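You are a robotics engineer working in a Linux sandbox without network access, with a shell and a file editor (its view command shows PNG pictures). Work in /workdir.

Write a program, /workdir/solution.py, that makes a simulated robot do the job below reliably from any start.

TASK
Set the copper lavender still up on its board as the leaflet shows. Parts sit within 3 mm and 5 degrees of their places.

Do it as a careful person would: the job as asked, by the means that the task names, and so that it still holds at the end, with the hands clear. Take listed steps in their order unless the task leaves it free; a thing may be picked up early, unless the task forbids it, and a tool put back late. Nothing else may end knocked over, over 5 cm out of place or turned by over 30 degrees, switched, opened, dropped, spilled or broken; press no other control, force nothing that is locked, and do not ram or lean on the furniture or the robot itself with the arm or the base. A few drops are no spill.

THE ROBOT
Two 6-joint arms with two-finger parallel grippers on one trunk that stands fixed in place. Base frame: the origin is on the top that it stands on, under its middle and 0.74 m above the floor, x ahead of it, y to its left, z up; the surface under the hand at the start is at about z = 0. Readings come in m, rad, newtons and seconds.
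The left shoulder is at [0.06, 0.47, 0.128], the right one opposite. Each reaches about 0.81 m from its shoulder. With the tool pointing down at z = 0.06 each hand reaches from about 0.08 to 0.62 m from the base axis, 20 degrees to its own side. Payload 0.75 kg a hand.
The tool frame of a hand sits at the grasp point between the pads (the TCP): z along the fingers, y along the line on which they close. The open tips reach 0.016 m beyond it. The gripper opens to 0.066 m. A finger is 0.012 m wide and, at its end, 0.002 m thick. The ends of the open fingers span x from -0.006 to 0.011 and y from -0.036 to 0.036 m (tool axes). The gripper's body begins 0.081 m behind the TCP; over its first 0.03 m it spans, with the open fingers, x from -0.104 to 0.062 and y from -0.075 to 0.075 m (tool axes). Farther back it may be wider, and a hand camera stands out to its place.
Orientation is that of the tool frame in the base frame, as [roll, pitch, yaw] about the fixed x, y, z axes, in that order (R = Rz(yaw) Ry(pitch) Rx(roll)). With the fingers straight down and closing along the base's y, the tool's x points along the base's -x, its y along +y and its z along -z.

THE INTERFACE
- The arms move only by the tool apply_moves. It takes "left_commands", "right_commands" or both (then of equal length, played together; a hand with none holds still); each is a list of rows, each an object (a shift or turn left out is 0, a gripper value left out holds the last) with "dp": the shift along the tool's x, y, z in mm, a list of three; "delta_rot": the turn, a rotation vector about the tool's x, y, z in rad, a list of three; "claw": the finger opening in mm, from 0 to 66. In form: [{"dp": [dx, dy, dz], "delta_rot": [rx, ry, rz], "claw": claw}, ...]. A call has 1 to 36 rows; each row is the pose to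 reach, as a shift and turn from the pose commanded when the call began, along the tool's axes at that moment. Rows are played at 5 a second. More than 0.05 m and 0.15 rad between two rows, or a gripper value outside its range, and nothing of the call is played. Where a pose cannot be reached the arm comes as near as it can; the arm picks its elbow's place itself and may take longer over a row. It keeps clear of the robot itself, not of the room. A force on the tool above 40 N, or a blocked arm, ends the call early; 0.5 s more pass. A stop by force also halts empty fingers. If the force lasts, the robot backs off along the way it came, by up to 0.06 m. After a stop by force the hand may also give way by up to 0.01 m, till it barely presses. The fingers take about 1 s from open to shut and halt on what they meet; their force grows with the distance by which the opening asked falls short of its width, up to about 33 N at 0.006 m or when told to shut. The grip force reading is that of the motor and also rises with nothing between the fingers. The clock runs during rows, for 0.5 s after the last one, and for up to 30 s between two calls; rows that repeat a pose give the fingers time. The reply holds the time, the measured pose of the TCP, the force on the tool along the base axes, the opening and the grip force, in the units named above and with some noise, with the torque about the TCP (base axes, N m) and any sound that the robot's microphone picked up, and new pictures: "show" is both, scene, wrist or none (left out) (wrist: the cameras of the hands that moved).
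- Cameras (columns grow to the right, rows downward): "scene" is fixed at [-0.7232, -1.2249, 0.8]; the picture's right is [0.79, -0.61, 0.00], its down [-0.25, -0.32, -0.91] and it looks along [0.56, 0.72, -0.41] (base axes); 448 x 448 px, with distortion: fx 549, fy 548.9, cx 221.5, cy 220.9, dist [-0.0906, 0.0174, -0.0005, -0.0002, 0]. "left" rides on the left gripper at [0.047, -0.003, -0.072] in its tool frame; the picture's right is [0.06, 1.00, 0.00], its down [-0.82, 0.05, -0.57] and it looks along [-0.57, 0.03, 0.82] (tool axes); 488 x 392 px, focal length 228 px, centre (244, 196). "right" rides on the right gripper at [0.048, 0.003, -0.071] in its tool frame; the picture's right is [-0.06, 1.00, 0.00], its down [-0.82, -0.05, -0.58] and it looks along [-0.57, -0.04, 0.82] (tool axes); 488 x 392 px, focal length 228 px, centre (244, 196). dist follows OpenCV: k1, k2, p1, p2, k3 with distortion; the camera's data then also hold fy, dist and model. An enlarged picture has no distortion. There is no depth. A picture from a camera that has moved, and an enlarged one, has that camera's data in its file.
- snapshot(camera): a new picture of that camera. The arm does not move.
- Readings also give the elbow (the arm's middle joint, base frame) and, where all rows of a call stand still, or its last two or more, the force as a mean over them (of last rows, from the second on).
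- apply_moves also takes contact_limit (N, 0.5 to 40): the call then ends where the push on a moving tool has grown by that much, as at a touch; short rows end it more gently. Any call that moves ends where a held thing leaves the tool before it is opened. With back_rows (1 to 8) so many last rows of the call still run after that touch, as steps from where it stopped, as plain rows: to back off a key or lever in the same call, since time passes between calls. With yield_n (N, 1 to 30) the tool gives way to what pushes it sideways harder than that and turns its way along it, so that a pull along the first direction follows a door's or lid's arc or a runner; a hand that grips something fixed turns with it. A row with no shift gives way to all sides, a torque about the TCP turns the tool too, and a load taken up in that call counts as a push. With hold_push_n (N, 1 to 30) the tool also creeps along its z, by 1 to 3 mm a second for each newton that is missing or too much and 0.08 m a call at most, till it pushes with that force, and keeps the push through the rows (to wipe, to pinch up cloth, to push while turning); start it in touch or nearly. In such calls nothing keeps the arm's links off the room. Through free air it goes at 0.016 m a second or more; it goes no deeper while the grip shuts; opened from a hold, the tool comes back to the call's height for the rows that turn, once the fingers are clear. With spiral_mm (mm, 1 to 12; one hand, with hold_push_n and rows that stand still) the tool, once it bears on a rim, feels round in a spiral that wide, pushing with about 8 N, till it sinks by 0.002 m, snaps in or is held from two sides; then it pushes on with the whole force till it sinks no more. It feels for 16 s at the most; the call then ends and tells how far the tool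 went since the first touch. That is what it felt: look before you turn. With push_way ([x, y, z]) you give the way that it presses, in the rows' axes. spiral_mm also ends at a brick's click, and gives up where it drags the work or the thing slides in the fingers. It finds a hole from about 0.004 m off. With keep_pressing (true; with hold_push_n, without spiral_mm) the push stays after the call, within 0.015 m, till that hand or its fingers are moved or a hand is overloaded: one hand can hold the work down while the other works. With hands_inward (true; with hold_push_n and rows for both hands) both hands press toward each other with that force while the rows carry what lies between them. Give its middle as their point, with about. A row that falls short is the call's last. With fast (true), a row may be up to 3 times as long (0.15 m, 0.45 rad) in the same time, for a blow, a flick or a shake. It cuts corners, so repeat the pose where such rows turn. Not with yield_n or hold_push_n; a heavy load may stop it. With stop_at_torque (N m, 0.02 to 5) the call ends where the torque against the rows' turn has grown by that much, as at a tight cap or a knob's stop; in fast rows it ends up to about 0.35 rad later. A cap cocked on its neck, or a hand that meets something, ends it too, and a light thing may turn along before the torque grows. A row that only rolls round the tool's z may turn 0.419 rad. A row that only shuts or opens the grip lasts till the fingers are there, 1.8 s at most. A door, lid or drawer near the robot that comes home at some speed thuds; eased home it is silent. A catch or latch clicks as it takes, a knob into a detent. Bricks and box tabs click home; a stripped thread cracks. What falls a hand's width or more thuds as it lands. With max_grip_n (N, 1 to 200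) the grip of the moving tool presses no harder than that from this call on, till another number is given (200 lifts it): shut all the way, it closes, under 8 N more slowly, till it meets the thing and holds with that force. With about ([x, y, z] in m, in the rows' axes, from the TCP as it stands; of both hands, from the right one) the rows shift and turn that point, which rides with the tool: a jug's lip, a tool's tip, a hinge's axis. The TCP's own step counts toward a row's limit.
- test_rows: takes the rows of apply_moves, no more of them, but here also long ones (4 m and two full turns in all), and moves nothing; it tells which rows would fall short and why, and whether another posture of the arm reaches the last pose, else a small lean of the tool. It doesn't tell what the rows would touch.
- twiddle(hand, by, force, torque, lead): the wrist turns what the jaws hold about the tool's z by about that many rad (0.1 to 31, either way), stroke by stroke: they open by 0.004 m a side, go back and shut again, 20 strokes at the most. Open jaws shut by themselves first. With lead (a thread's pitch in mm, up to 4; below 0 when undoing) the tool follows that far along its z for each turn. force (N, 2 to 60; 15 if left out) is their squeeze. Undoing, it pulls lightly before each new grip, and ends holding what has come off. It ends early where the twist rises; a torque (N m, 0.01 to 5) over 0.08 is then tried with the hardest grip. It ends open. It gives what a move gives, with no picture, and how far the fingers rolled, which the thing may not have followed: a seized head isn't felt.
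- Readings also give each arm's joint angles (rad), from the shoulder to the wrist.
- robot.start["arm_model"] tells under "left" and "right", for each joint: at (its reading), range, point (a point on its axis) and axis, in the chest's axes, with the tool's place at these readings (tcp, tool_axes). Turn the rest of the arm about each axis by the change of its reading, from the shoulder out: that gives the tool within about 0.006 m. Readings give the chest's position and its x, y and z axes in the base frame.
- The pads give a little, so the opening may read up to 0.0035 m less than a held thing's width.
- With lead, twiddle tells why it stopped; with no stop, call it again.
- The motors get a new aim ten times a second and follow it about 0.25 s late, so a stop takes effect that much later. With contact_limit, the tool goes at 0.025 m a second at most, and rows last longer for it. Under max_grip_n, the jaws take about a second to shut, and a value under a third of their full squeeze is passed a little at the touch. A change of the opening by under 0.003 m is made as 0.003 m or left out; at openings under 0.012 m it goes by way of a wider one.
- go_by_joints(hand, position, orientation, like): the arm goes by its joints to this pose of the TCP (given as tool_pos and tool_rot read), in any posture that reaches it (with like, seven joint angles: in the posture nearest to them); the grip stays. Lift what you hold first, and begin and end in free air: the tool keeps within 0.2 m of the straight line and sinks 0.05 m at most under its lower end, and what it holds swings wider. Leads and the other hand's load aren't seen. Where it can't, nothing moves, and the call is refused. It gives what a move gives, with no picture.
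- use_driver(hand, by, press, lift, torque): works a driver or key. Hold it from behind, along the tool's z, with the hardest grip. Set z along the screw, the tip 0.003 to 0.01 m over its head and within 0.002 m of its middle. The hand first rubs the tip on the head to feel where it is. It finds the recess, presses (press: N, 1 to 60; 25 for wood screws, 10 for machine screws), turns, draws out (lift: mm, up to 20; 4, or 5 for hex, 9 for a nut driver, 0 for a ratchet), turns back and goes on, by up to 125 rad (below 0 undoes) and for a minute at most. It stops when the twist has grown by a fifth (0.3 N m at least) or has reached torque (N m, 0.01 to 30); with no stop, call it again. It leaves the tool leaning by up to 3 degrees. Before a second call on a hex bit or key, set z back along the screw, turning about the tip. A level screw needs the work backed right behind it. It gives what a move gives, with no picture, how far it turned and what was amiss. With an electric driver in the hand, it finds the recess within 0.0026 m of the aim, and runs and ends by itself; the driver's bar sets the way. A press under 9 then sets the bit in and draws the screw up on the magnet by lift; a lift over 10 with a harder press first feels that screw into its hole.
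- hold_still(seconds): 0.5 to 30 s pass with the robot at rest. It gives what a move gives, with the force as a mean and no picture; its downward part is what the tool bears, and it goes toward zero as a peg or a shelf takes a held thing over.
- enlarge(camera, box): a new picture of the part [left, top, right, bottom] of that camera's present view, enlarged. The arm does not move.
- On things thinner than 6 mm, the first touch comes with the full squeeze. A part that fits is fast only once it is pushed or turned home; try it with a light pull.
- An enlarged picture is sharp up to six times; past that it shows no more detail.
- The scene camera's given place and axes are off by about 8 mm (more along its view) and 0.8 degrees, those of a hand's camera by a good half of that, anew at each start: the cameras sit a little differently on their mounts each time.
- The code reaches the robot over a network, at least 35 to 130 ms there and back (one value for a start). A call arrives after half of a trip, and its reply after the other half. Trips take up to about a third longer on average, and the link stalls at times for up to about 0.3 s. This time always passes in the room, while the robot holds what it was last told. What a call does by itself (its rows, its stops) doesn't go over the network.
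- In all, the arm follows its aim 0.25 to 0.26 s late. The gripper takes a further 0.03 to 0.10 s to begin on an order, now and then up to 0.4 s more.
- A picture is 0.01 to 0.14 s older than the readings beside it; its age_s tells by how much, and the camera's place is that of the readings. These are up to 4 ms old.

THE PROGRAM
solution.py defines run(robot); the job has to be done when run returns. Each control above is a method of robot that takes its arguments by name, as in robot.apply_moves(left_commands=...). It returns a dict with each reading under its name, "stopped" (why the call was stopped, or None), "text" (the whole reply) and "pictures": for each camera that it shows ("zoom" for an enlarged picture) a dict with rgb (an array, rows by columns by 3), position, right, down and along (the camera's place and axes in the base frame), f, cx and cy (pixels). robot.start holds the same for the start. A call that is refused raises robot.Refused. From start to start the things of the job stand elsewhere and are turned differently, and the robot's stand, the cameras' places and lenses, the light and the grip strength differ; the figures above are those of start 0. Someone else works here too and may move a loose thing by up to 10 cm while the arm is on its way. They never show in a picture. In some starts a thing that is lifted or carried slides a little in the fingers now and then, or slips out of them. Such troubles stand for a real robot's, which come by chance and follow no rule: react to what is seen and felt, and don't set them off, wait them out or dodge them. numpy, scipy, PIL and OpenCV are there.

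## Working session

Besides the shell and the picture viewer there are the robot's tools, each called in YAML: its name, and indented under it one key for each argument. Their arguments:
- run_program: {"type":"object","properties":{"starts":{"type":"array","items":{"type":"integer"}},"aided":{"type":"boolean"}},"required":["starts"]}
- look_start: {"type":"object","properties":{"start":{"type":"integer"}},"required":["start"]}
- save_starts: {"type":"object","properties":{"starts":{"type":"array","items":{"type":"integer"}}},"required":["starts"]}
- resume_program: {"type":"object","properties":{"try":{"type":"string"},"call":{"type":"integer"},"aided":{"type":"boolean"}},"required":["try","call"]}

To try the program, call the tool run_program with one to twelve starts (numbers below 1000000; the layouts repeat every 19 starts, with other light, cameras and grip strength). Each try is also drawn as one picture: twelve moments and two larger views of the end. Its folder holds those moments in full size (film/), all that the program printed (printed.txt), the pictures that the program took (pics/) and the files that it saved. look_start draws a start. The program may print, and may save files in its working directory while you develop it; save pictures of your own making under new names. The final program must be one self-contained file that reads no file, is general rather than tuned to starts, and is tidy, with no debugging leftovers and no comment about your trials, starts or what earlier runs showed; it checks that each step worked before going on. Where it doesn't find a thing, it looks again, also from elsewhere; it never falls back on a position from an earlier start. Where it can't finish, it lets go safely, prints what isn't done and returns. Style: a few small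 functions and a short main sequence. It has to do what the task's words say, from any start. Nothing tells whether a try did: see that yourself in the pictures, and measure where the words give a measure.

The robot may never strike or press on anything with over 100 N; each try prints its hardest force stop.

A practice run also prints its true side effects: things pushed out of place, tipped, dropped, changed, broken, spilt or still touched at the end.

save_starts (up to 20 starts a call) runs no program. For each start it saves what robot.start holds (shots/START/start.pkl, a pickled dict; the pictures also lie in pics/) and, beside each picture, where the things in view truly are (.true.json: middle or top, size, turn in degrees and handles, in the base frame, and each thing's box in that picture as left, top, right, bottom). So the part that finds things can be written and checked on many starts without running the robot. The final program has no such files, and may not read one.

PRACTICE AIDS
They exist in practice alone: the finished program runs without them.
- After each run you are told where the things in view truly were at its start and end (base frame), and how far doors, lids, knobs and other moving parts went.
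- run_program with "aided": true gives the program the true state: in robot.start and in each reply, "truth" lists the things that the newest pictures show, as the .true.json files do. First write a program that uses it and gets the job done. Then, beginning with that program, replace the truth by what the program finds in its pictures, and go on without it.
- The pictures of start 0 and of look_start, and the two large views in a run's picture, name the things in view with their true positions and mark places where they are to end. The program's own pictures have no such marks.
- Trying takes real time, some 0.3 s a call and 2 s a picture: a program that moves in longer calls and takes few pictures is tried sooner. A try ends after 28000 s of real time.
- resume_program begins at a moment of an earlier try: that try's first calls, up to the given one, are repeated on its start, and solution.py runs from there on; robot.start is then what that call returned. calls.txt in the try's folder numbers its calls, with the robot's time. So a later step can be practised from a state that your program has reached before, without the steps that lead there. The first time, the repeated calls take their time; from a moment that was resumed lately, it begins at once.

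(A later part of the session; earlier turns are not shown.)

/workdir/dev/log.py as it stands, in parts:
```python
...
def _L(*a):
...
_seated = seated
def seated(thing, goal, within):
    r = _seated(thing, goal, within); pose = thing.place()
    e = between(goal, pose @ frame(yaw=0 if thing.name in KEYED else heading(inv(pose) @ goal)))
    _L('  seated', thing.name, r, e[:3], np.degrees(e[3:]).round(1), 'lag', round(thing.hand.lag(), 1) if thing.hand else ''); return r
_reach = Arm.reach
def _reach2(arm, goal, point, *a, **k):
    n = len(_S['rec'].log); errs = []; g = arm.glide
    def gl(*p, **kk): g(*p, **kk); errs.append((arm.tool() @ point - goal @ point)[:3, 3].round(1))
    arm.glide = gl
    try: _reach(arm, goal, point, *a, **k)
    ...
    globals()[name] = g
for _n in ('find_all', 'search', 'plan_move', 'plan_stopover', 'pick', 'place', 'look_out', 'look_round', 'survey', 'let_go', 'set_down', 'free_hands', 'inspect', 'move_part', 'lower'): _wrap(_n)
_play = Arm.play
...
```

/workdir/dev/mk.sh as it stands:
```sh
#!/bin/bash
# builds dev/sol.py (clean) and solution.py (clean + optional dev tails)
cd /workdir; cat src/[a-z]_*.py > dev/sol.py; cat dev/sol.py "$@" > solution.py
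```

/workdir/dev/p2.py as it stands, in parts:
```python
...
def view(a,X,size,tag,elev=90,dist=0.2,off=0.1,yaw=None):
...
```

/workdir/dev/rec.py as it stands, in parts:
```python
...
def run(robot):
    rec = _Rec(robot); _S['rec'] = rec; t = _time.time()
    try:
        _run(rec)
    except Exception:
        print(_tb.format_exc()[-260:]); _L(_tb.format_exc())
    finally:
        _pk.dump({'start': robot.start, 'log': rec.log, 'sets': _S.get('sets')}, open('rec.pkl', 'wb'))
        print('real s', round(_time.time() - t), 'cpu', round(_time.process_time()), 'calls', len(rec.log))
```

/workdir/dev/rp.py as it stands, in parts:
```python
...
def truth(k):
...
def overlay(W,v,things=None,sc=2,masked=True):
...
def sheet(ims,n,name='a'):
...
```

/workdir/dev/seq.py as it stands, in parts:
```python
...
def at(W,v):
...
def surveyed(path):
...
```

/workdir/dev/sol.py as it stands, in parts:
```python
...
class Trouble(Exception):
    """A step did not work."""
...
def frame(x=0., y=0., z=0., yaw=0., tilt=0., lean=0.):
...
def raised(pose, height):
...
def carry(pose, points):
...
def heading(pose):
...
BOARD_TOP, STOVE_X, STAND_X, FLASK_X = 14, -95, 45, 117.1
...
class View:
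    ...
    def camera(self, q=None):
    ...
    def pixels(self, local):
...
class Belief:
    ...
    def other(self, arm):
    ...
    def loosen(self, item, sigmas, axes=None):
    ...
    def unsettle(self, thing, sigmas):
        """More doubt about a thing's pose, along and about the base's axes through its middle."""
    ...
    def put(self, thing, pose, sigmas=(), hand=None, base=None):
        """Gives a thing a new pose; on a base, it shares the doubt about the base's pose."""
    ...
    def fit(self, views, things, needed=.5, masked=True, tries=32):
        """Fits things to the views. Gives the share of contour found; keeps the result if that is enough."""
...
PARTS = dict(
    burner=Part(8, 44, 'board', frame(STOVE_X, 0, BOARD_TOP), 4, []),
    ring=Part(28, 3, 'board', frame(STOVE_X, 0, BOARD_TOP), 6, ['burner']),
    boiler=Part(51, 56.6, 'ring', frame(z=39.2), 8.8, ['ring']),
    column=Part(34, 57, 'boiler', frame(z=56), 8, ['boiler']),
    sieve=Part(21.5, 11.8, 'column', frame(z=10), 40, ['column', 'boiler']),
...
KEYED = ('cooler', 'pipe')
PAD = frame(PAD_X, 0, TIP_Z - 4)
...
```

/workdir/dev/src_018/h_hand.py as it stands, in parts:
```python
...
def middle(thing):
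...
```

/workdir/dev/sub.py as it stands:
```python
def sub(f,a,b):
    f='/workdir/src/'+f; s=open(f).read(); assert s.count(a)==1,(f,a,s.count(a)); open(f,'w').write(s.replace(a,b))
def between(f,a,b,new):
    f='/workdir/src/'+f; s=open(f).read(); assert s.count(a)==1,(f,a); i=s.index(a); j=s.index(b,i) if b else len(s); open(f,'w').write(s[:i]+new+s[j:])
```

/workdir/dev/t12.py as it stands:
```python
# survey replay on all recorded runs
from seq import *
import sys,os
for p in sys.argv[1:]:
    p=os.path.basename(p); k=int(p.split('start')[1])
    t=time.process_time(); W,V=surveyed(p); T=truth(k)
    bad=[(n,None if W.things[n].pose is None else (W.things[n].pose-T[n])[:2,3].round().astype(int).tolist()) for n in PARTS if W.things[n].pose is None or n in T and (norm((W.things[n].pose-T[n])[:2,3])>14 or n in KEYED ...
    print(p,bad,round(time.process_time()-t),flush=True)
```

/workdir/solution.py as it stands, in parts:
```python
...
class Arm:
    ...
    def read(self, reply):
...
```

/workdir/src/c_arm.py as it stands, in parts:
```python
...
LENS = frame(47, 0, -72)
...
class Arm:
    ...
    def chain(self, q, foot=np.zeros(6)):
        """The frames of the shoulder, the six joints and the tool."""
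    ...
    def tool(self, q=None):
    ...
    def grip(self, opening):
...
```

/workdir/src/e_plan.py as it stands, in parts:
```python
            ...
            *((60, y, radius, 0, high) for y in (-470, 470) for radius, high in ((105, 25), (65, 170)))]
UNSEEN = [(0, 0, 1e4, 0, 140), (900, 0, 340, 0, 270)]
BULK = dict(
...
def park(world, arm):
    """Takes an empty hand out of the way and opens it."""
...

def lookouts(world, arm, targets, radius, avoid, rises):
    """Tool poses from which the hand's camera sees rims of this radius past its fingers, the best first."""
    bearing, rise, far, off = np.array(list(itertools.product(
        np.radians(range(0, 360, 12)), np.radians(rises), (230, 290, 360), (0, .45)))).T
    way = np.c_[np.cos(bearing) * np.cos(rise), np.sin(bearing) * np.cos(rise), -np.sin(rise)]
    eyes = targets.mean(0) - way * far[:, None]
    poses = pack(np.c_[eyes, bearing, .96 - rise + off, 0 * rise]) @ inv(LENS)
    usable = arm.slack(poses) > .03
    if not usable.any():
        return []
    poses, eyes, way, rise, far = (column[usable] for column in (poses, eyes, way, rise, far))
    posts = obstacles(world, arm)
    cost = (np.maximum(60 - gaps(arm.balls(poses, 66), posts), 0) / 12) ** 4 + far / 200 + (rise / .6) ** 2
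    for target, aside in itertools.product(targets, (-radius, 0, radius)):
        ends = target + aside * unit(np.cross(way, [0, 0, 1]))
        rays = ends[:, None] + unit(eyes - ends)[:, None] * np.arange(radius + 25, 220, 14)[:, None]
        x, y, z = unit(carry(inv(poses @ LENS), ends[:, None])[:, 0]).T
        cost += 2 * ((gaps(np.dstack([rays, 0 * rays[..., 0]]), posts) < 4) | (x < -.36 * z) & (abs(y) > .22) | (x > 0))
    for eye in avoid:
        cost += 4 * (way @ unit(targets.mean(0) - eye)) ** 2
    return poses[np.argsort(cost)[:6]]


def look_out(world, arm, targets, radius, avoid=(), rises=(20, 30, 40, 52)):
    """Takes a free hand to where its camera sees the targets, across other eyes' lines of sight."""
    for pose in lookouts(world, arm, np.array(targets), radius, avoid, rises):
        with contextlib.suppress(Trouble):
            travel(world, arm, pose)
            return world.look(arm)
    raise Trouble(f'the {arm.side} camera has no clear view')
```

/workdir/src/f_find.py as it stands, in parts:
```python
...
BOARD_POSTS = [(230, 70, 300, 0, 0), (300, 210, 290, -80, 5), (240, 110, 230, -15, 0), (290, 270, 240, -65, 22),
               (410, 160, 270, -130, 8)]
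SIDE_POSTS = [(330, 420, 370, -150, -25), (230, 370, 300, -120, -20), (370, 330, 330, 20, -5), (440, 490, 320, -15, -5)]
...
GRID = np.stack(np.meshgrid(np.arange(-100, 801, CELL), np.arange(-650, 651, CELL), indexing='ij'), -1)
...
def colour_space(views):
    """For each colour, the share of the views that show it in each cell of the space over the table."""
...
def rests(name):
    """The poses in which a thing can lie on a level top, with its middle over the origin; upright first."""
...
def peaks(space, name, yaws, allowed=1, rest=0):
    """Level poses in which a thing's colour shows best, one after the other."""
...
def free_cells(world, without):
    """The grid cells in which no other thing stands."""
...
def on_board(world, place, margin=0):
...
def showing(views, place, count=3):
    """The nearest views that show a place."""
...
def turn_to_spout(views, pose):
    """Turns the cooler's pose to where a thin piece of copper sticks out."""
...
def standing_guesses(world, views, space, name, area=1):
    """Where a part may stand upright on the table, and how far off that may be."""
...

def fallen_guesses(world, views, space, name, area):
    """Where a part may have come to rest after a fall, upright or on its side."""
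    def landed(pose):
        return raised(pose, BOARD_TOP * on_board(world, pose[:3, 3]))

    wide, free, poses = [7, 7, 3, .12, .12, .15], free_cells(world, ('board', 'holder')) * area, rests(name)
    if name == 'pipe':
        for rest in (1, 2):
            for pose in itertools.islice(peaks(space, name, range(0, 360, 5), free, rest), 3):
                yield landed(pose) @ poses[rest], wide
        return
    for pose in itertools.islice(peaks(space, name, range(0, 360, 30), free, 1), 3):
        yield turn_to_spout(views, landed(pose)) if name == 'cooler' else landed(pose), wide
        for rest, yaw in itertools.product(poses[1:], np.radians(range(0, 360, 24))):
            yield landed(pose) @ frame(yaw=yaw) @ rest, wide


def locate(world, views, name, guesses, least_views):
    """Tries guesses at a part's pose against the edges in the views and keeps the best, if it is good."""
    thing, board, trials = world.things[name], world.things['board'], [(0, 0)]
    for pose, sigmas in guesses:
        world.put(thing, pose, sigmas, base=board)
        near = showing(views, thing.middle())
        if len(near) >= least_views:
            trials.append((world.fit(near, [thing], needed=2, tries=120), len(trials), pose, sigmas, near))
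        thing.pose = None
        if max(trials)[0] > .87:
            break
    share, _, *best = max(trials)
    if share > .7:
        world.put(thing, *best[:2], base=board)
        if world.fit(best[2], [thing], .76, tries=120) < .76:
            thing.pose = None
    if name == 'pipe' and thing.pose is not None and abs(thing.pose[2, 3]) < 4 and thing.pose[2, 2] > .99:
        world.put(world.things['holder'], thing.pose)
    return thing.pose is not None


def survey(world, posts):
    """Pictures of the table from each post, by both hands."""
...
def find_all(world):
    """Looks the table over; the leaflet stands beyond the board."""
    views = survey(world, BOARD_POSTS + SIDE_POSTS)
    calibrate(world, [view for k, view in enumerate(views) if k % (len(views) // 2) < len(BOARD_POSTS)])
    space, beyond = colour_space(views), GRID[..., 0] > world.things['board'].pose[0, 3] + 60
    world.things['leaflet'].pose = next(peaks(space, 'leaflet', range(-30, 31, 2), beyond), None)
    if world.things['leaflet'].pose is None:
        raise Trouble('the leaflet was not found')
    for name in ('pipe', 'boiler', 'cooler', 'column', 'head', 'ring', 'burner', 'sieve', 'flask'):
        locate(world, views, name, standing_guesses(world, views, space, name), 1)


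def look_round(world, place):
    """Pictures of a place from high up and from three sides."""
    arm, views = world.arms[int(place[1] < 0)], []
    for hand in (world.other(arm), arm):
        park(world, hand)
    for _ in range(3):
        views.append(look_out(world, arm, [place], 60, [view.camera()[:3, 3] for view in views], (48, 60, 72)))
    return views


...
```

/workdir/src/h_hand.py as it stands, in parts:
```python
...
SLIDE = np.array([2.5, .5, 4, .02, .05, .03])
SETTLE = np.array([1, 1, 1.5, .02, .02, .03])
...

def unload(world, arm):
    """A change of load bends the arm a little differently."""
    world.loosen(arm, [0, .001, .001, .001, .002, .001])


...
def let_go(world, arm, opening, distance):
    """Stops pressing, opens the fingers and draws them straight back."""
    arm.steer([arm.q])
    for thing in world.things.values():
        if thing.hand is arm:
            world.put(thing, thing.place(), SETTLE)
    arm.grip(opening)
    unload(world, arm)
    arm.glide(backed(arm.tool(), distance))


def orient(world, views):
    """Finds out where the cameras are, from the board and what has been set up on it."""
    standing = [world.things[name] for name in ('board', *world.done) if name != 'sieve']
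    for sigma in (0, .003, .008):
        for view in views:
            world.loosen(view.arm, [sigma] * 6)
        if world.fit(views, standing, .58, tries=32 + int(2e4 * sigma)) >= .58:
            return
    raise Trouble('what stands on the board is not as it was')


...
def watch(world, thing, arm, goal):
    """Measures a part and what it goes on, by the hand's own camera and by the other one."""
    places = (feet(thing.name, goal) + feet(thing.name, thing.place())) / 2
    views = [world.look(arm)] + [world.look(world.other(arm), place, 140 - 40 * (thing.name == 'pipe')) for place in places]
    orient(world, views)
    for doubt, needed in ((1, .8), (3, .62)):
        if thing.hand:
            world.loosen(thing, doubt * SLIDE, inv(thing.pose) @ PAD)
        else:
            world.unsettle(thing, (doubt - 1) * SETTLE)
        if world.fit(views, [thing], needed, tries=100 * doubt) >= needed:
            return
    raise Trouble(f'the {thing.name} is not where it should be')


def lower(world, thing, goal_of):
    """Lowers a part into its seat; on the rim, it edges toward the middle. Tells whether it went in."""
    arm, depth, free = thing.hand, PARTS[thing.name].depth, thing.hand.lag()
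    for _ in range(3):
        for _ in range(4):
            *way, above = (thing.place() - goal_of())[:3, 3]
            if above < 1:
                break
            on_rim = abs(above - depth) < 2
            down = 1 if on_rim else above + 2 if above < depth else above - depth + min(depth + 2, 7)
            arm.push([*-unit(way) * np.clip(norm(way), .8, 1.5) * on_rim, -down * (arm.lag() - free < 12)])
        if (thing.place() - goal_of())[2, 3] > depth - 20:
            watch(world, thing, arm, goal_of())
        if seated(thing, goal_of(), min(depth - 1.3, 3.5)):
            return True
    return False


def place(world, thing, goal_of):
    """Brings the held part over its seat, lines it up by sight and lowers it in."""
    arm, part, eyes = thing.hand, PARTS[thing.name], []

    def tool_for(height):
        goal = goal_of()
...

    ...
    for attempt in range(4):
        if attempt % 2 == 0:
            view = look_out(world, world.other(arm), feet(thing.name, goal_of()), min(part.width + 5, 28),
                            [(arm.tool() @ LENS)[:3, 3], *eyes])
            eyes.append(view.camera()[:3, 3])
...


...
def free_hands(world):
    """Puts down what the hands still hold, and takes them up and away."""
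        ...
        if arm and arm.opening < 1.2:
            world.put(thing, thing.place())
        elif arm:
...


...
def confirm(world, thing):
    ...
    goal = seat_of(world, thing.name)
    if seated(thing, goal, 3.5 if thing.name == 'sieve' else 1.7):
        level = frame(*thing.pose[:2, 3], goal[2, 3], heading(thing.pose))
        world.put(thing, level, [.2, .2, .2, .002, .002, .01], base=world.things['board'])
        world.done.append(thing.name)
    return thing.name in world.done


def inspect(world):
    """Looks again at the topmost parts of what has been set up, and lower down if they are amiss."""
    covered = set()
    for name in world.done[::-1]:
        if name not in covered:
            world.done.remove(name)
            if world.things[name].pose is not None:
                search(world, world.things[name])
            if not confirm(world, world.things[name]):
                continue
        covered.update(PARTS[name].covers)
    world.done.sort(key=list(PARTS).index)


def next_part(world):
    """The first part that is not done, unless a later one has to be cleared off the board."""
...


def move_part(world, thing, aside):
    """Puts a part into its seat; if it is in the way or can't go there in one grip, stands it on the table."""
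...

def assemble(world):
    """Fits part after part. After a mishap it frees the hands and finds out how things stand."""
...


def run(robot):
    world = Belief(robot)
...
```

View /workdir/view/a.png

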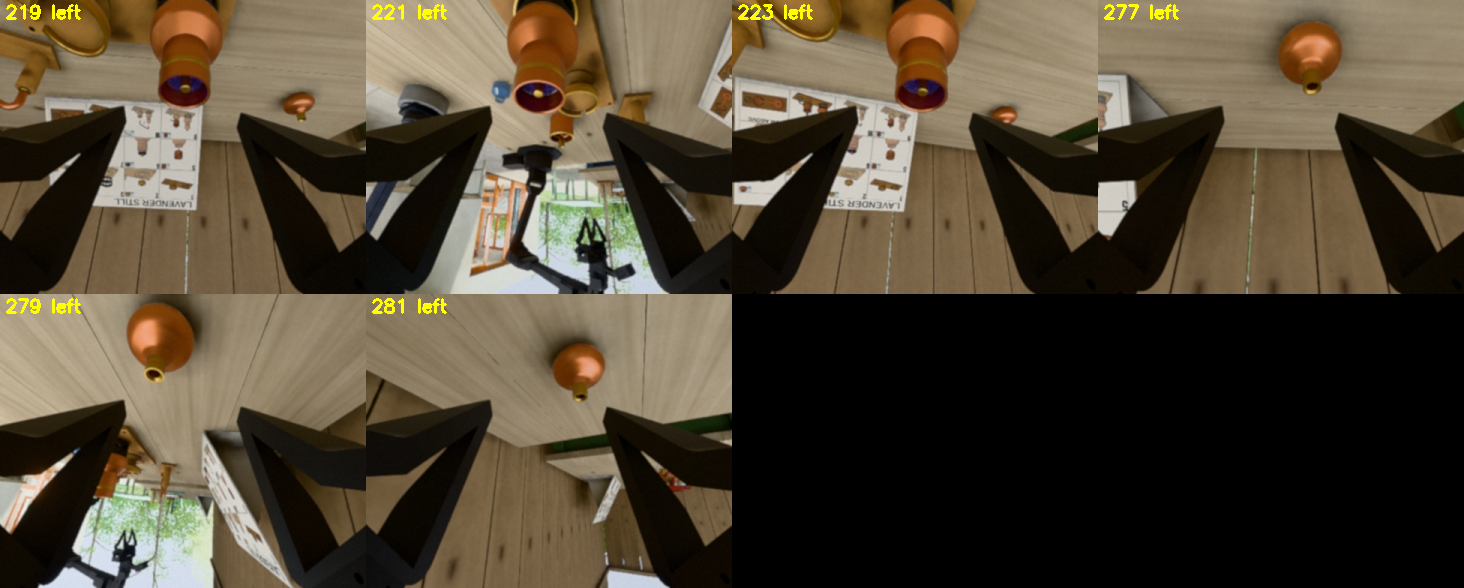

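```bash
cd /workdir/dev && python3 - <<'E'
from sub import *
between('f_find.py','def look_round',None,'''def standing(world):
    """The board and what is seen of the parts set up on it."""
    return [world.things[name] for name in ('board', *world.done) if name != 'sieve']


def look_round(world, place):
    """Pictures of a place from high up and from three sides."""
    arm, views = world.arms[int(place[1] < 0)], []
    for hand in (world.other(arm), arm):
        park(world, hand)
    for _ in range(3):
        views.append(look_out(world, arm, [place], 60, [view.camera()[:3, 3] for view in views], HIGH_VIEWS))
    world.fit(views, standing(world), .58)
    return views


def search(world, thing):
    """Looks for a part round where it was last, then all over the table and closely at each likely place."""
    def found_near(place):
        views = look_round(world, np.r_[place[:2], place[2] / 2 + 15])
        space, area = colour_space(views), norm(GRID - place[:2], axis=2) < 170
        return locate(world, views, name, itertools.chain(
            [(last, [4, 4, 5, .1, .1, .1])] if last is not None else [], standing_guesses(world, views, space, name, area),
            fallen_guesses(world, views, space, name, area, place)), 2)

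    name, last, thing.pose = thing.name, thing.pose, None
    if last is not None and found_near(last[:3, 3]):
        return
    space = colour_space(survey(world, BOARD_POSTS + SIDE_POSTS))
    likely = peaks(space, name, range(0, 360, 15), free_cells(world, ('board', 'holder')[name == 'burner':]), int(name == 'pipe'))
    if not any(found_near(pose[:3, 3]) for pose in itertools.islice(likely, 4)):
        raise Trouble(f'the {name} was not found')
''')
between('f_find.py','def fallen_guesses','def locate(','''def fallen_guesses(world, views, space, name, area, place):
    """Where a part may have come to rest after a fall near a place, upright or on its side."""
    def landed(pose):
        return raised(pose, BOARD_TOP * on_board(world, pose[:3, 3]))

    wide, free, poses = [7, 7, 3, .12, .12, .15], free_cells(world, ('board', 'holder')) * area, rests(name)
    if name == 'pipe':
        for rest in (1, 2):
            for pose in itertools.islice(peaks(space, name, range(0, 360, 5), free, rest), 3):
                yield landed(pose) @ poses[rest], wide
        return
    likely = [landed(pose) for pose in itertools.islice(peaks(space, name, range(0, 360, 30), free, 1), 2)]
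    nearby = [landed(frame(*place[:2] + shift)) for shift in sorted(itertools.product(range(-45, 46, 15), repeat=2), key=norm)]
    for pose in likely + nearby:
        yield turn_to_spout(views, pose) if name == 'cooler' else pose, wide
    for pose, rest, yaw in itertools.product(likely, poses[1:], np.radians(range(0, 360, 24))):
        yield pose @ frame(yaw=yaw) @ rest, wide


''')
sub('e_plan.py','''def lookouts(world, arm, targets, radius, avoid, rises):''','''def lookouts(world, arm, targets, radius, avoid, choices):''')
sub('e_plan.py','''    bearing, rise, far, off = np.array(list(itertools.product(
        np.radians(range(0, 360, 12)), np.radians(rises), (230, 290, 360), (0, .45)))).T
''','''    bearing, rise, far, off = np.array(list(itertools.product(np.radians(range(0, 360, 12)), *choices))).T
''')
sub('e_plan.py',"avoid=(), rises=(20, 30, 40, 52)):","avoid, choices):")
sub('e_plan.py',"radius, avoid, rises):\n        with","radius, avoid, choices):\n        with")
sub('e_plan.py','''UNSEEN = ''','''# A camera's angles over the table, its distances, and its angles away from what it looks at.
SIDE_VIEWS = np.radians([20, 30, 40, 52]), (230, 290, 360), (0, .45)
HIGH_VIEWS = np.radians([48, 60, 72]), (330, 400), (0, .2, .4)
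UNSEEN = ''')
sub('h_hand.py',"[(arm.tool() @ LENS)[:3, 3], *eyes])","[(arm.tool() @ LENS)[:3, 3], *eyes], SIDE_VIEWS)")
sub('h_hand.py','''    standing = [world.things[name] for name in ('board', *world.done) if name != 'sieve']
''','')
sub('h_hand.py',"world.fit(views, standing, .58","world.fit(views, standing(world), .58")
sub('h_hand.py','''    for doubt, needed in ((1, .8), (3, .62)):
        if thing.hand:
            world.loosen(thing, doubt * SLIDE, inv(thing.pose) @ PAD)
        else:
            world.unsettle(thing, (doubt - 1) * SETTLE)
        if world.fit(views, [thing], needed, tries=100 * doubt) >= needed:
            return
    raise Trouble(f'the {thing.name} is not where it should be')
''','''    doubt, needed = world.doubt.copy(), .8
    for scale in (1, 3, 1):
        world.doubt = doubt.copy()
        if thing.hand:
            world.loosen(thing, scale * SLIDE, inv(thing.pose) @ PAD)
        else:
            world.unsettle(thing, scale * SETTLE)
        share = world.fit(views, [thing], needed, tries=100 * scale)
        if share >= needed:
            return
        needed = max(share + .1, .62) if scale == 1 else .62
    raise Trouble(f'the {thing.name} is not where it should be')
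''')
sub('h_hand.py','''    """Measures a part and what it goes on, by the hand's own camera and by the other one."""''','''    """Measures a part and what it goes on with both cameras. A far slide has to fit clearly better than none."""''')
sub('h_hand.py',"world.put(thing, thing.place(), SETTLE)","world.put(thing, thing.place())")
between('h_hand.py','def seated','def unload','''def seated(thing, goal, within):
    """Whether a part is in its seat, and less than this far above it. A sieve that is deep in can't jam."""
    pose = thing.place()
    error = between(goal, pose @ frame(yaw=0 if thing.name in KEYED else heading(inv(pose) @ goal)))
    error /= 3 if thing.name == 'sieve' else 1
    return norm(error[:2]) < 3.5 and abs(error[2]) < within and norm(error[3:]) < .06


''')
sub('h_hand.py',"min(depth - 1.3, 3.5)","min(depth - 1.3, 3.5, 60 / depth)")
sub('h_hand.py',"3.5 if thing.name == 'sieve' else 1.7","1.7")
between('h_hand.py','def inspect','def next_part','''def inspect(world):
    """Looks again at the topmost parts of what has been set up, and at those that are no longer covered."""
    covered = set()
    for thing in [world.things[name] for name in world.done[::-1]]:
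        was = thing.middle()
        if thing.name not in covered:
            world.done.remove(thing.name)
            search(world, thing)
            confirm(world, thing)
        if norm(thing.middle() - was) < 25:
            covered.update(PARTS[thing.name].covers)


''')
sub('h_hand.py',"        world.done.append(thing.name)\n","        world.done = [name for name in PARTS if name in (*world.done, thing.name)]\n")
between('h_hand.py','def assemble','def run(','''def recover(world, thing):
    """After a mishap: frees the hands, finds the part and, if it was over the board, checks what stands there."""
    over_board = thing.pose is not None and thing.place()[2, 3] > 8 and on_board(world, thing.middle(), 60)
    free_hands(world)
    search(world, thing)
    if over_board:
        inspect(world)


def assemble(world):
    """Fits part after part, and puts right what goes wrong on the way."""
    troubled = None
    for _ in range(len(PARTS) + 14):
        if len(world.done) == len(PARTS):
            return
        thing, aside = next_part(world)
        try:
            if troubled or thing.pose is None:
                thing, troubled = troubled or thing, None
                recover(world, thing)
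            else:
                move_part(world, thing, aside)
        except Trouble as trouble:
            print(trouble)
            troubled = thing


''')
E
cat > drop.py <<'E'


# ---- development only: lets a part fall during its carry, to practise the recovery
import os as _os3
_K = int(_os3.getcwd().split('start')[-1]); _rng = np.random.default_rng(_K)
_DROP = dict(name=list(PARTS)[_K % 9], at=_rng.uniform(.1, .95), armed=True)
_travel = travel
def travel(world, arm, goal):
    t = world.things[_DROP['name']]
    if not (_DROP['armed'] and t.hand is arm): return _travel(world, arm, goal)
    st = arm.steer
    def steer(path, learn=False):
        del arm.steer; _DROP['armed'] = False
        st(path[:max(1, int(len(path) * _DROP['at']))])
        w = arm.opening; arm.grip(w + 8); arm.grip(0)
        _L('  DROPPED', t.name, t.place()[:3, 3], 'at', round(_DROP['at'], 2)); print('dropped', t.name, t.place()[:3, 3].round())
        raise Trouble('dropped on purpose')
    arm.steer = steer
    return _travel(world, arm, goal)
_confirm = confirm
def confirm(world, thing):
    r = _confirm(world, thing)
    if r and thing.name == _DROP['name'] and not _DROP['armed']: raise KeyboardInterrupt('recovered')
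    return r
E
sed -i "s/    except Exception:/    except KeyboardInterrupt as e: print(e)\n    except Exception:/" rec.py; sed -i "s/'inspect', 'move_part'/'inspect', 'recover', 'move_part'/" log.py
cd .. && bash dev/mk.sh dev/log.py dev/drop.py dev/rec.py; cd dev; export OMP_NUM_THREADS=1; (python3 t12.py ../runs/018* > /tmp/o1 2>&1 & python3 t12.py ../runs/019* > /tmp/o2 2>&1; wait); cat /tmp/o1 /tmp/o2 | grep -v '\[\]'
```

```text
018_start49 [('flask', None)] 9
```

```bash
cd /workdir/dev && cat > t13.py <<'E'
from seq import *
W,V=surveyed('018_start49'); T=truth(49); S=list(V.values())[:18]; print(T['flask'][:3,3])
p=T['flask'][:3,3]+[0,0,17]
for v in S:
    l=carry(inv(v.camera()),p[None])[0]; print(l.round(),v.pixels(l).round(), bool(showing([v],p)),end='; ')
sp=colour_space(S)
for g,_ in standing_guesses(W,S,sp,'flask'): print(g[:2,3])
W.put(W.things['flask'],T['flask'],[5,5,.2,.002,.002,.07]); near=showing(S,p); print(W.fit(near,[W.things['flask']],.3,tries=120))
sheet([overlay(W,v,sc=1) for v in near],3)
E
python3 t13.py
```

```text
[ 538. -413.    0.]
[-517.   37.  467.] [ -9. 213.] False; [ 55. 350. 725.] [261. 306.] False; [-470.  183.  484.] [ 22. 282.] False; [-115.  230.  811.] [211. 260.] False; [443. 158. 533.] [433. 263.] False; [814. 264. 488.] [625. 319.] False; [605. 509. 517.] [510. 420.] False; [-768. -273.  232.] [-514.  -74.] False; [-891.  110.  424.] [-237.  255.] False; [-311.  110.  519.] [107. 244.] False; [-289. -281.  210.] [ -71. -110.] False; [-348.   72.  405.] [ 47. 236.] False; [-297. -185.  204.] [-89. -12.] False; [  33. -383.   78.] [ 339. -923.] False; [-112. -241.  407.] [181.  60.] True; [-254. -246.  322.] [64. 21.] True; [  2.  13. 458.] [245. 202.] True; [ 55. -53. 407.] [275. 166.] True; [ 540. -415.]
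0.7684227002964343
```

View /workdir/view/a.png

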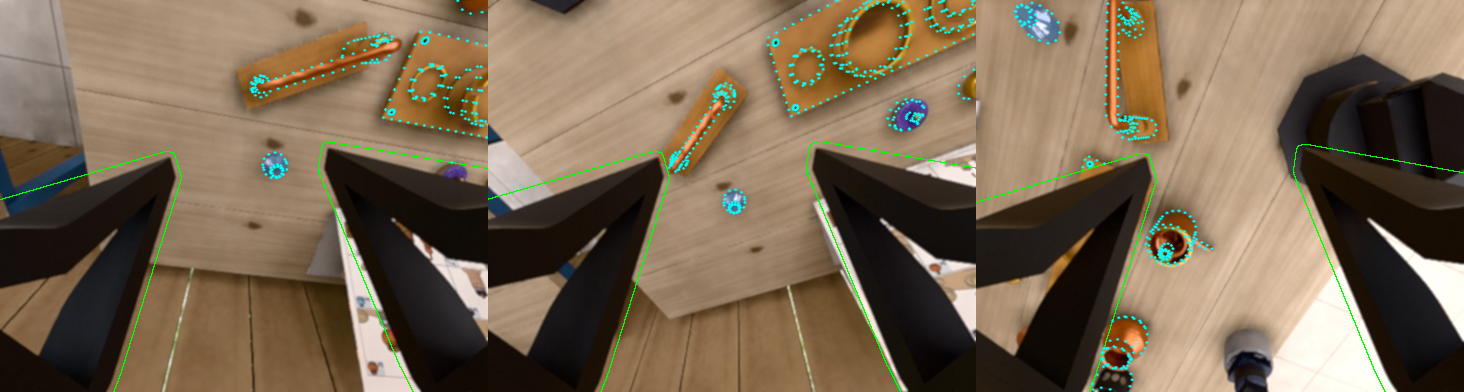

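```bash
cd /workdir/dev && python3 - <<'E'
from sub import *
sub('f_find.py','''standing_guesses(world, views, space, name), 1)
''','''standing_guesses(world, views, space, name), 1)
    for thing in (world.things[name] for name in PARTS if world.things[name].pose is None):
        with contextlib.suppress(Trouble):
            search(world, thing)
''')
E
cd .. && bash dev/mk.sh dev/log.py dev/drop.py dev/rec.py; python3 -c "
import ast;ast.parse(open('solution.py').read())"
```

```text
(no output)
```

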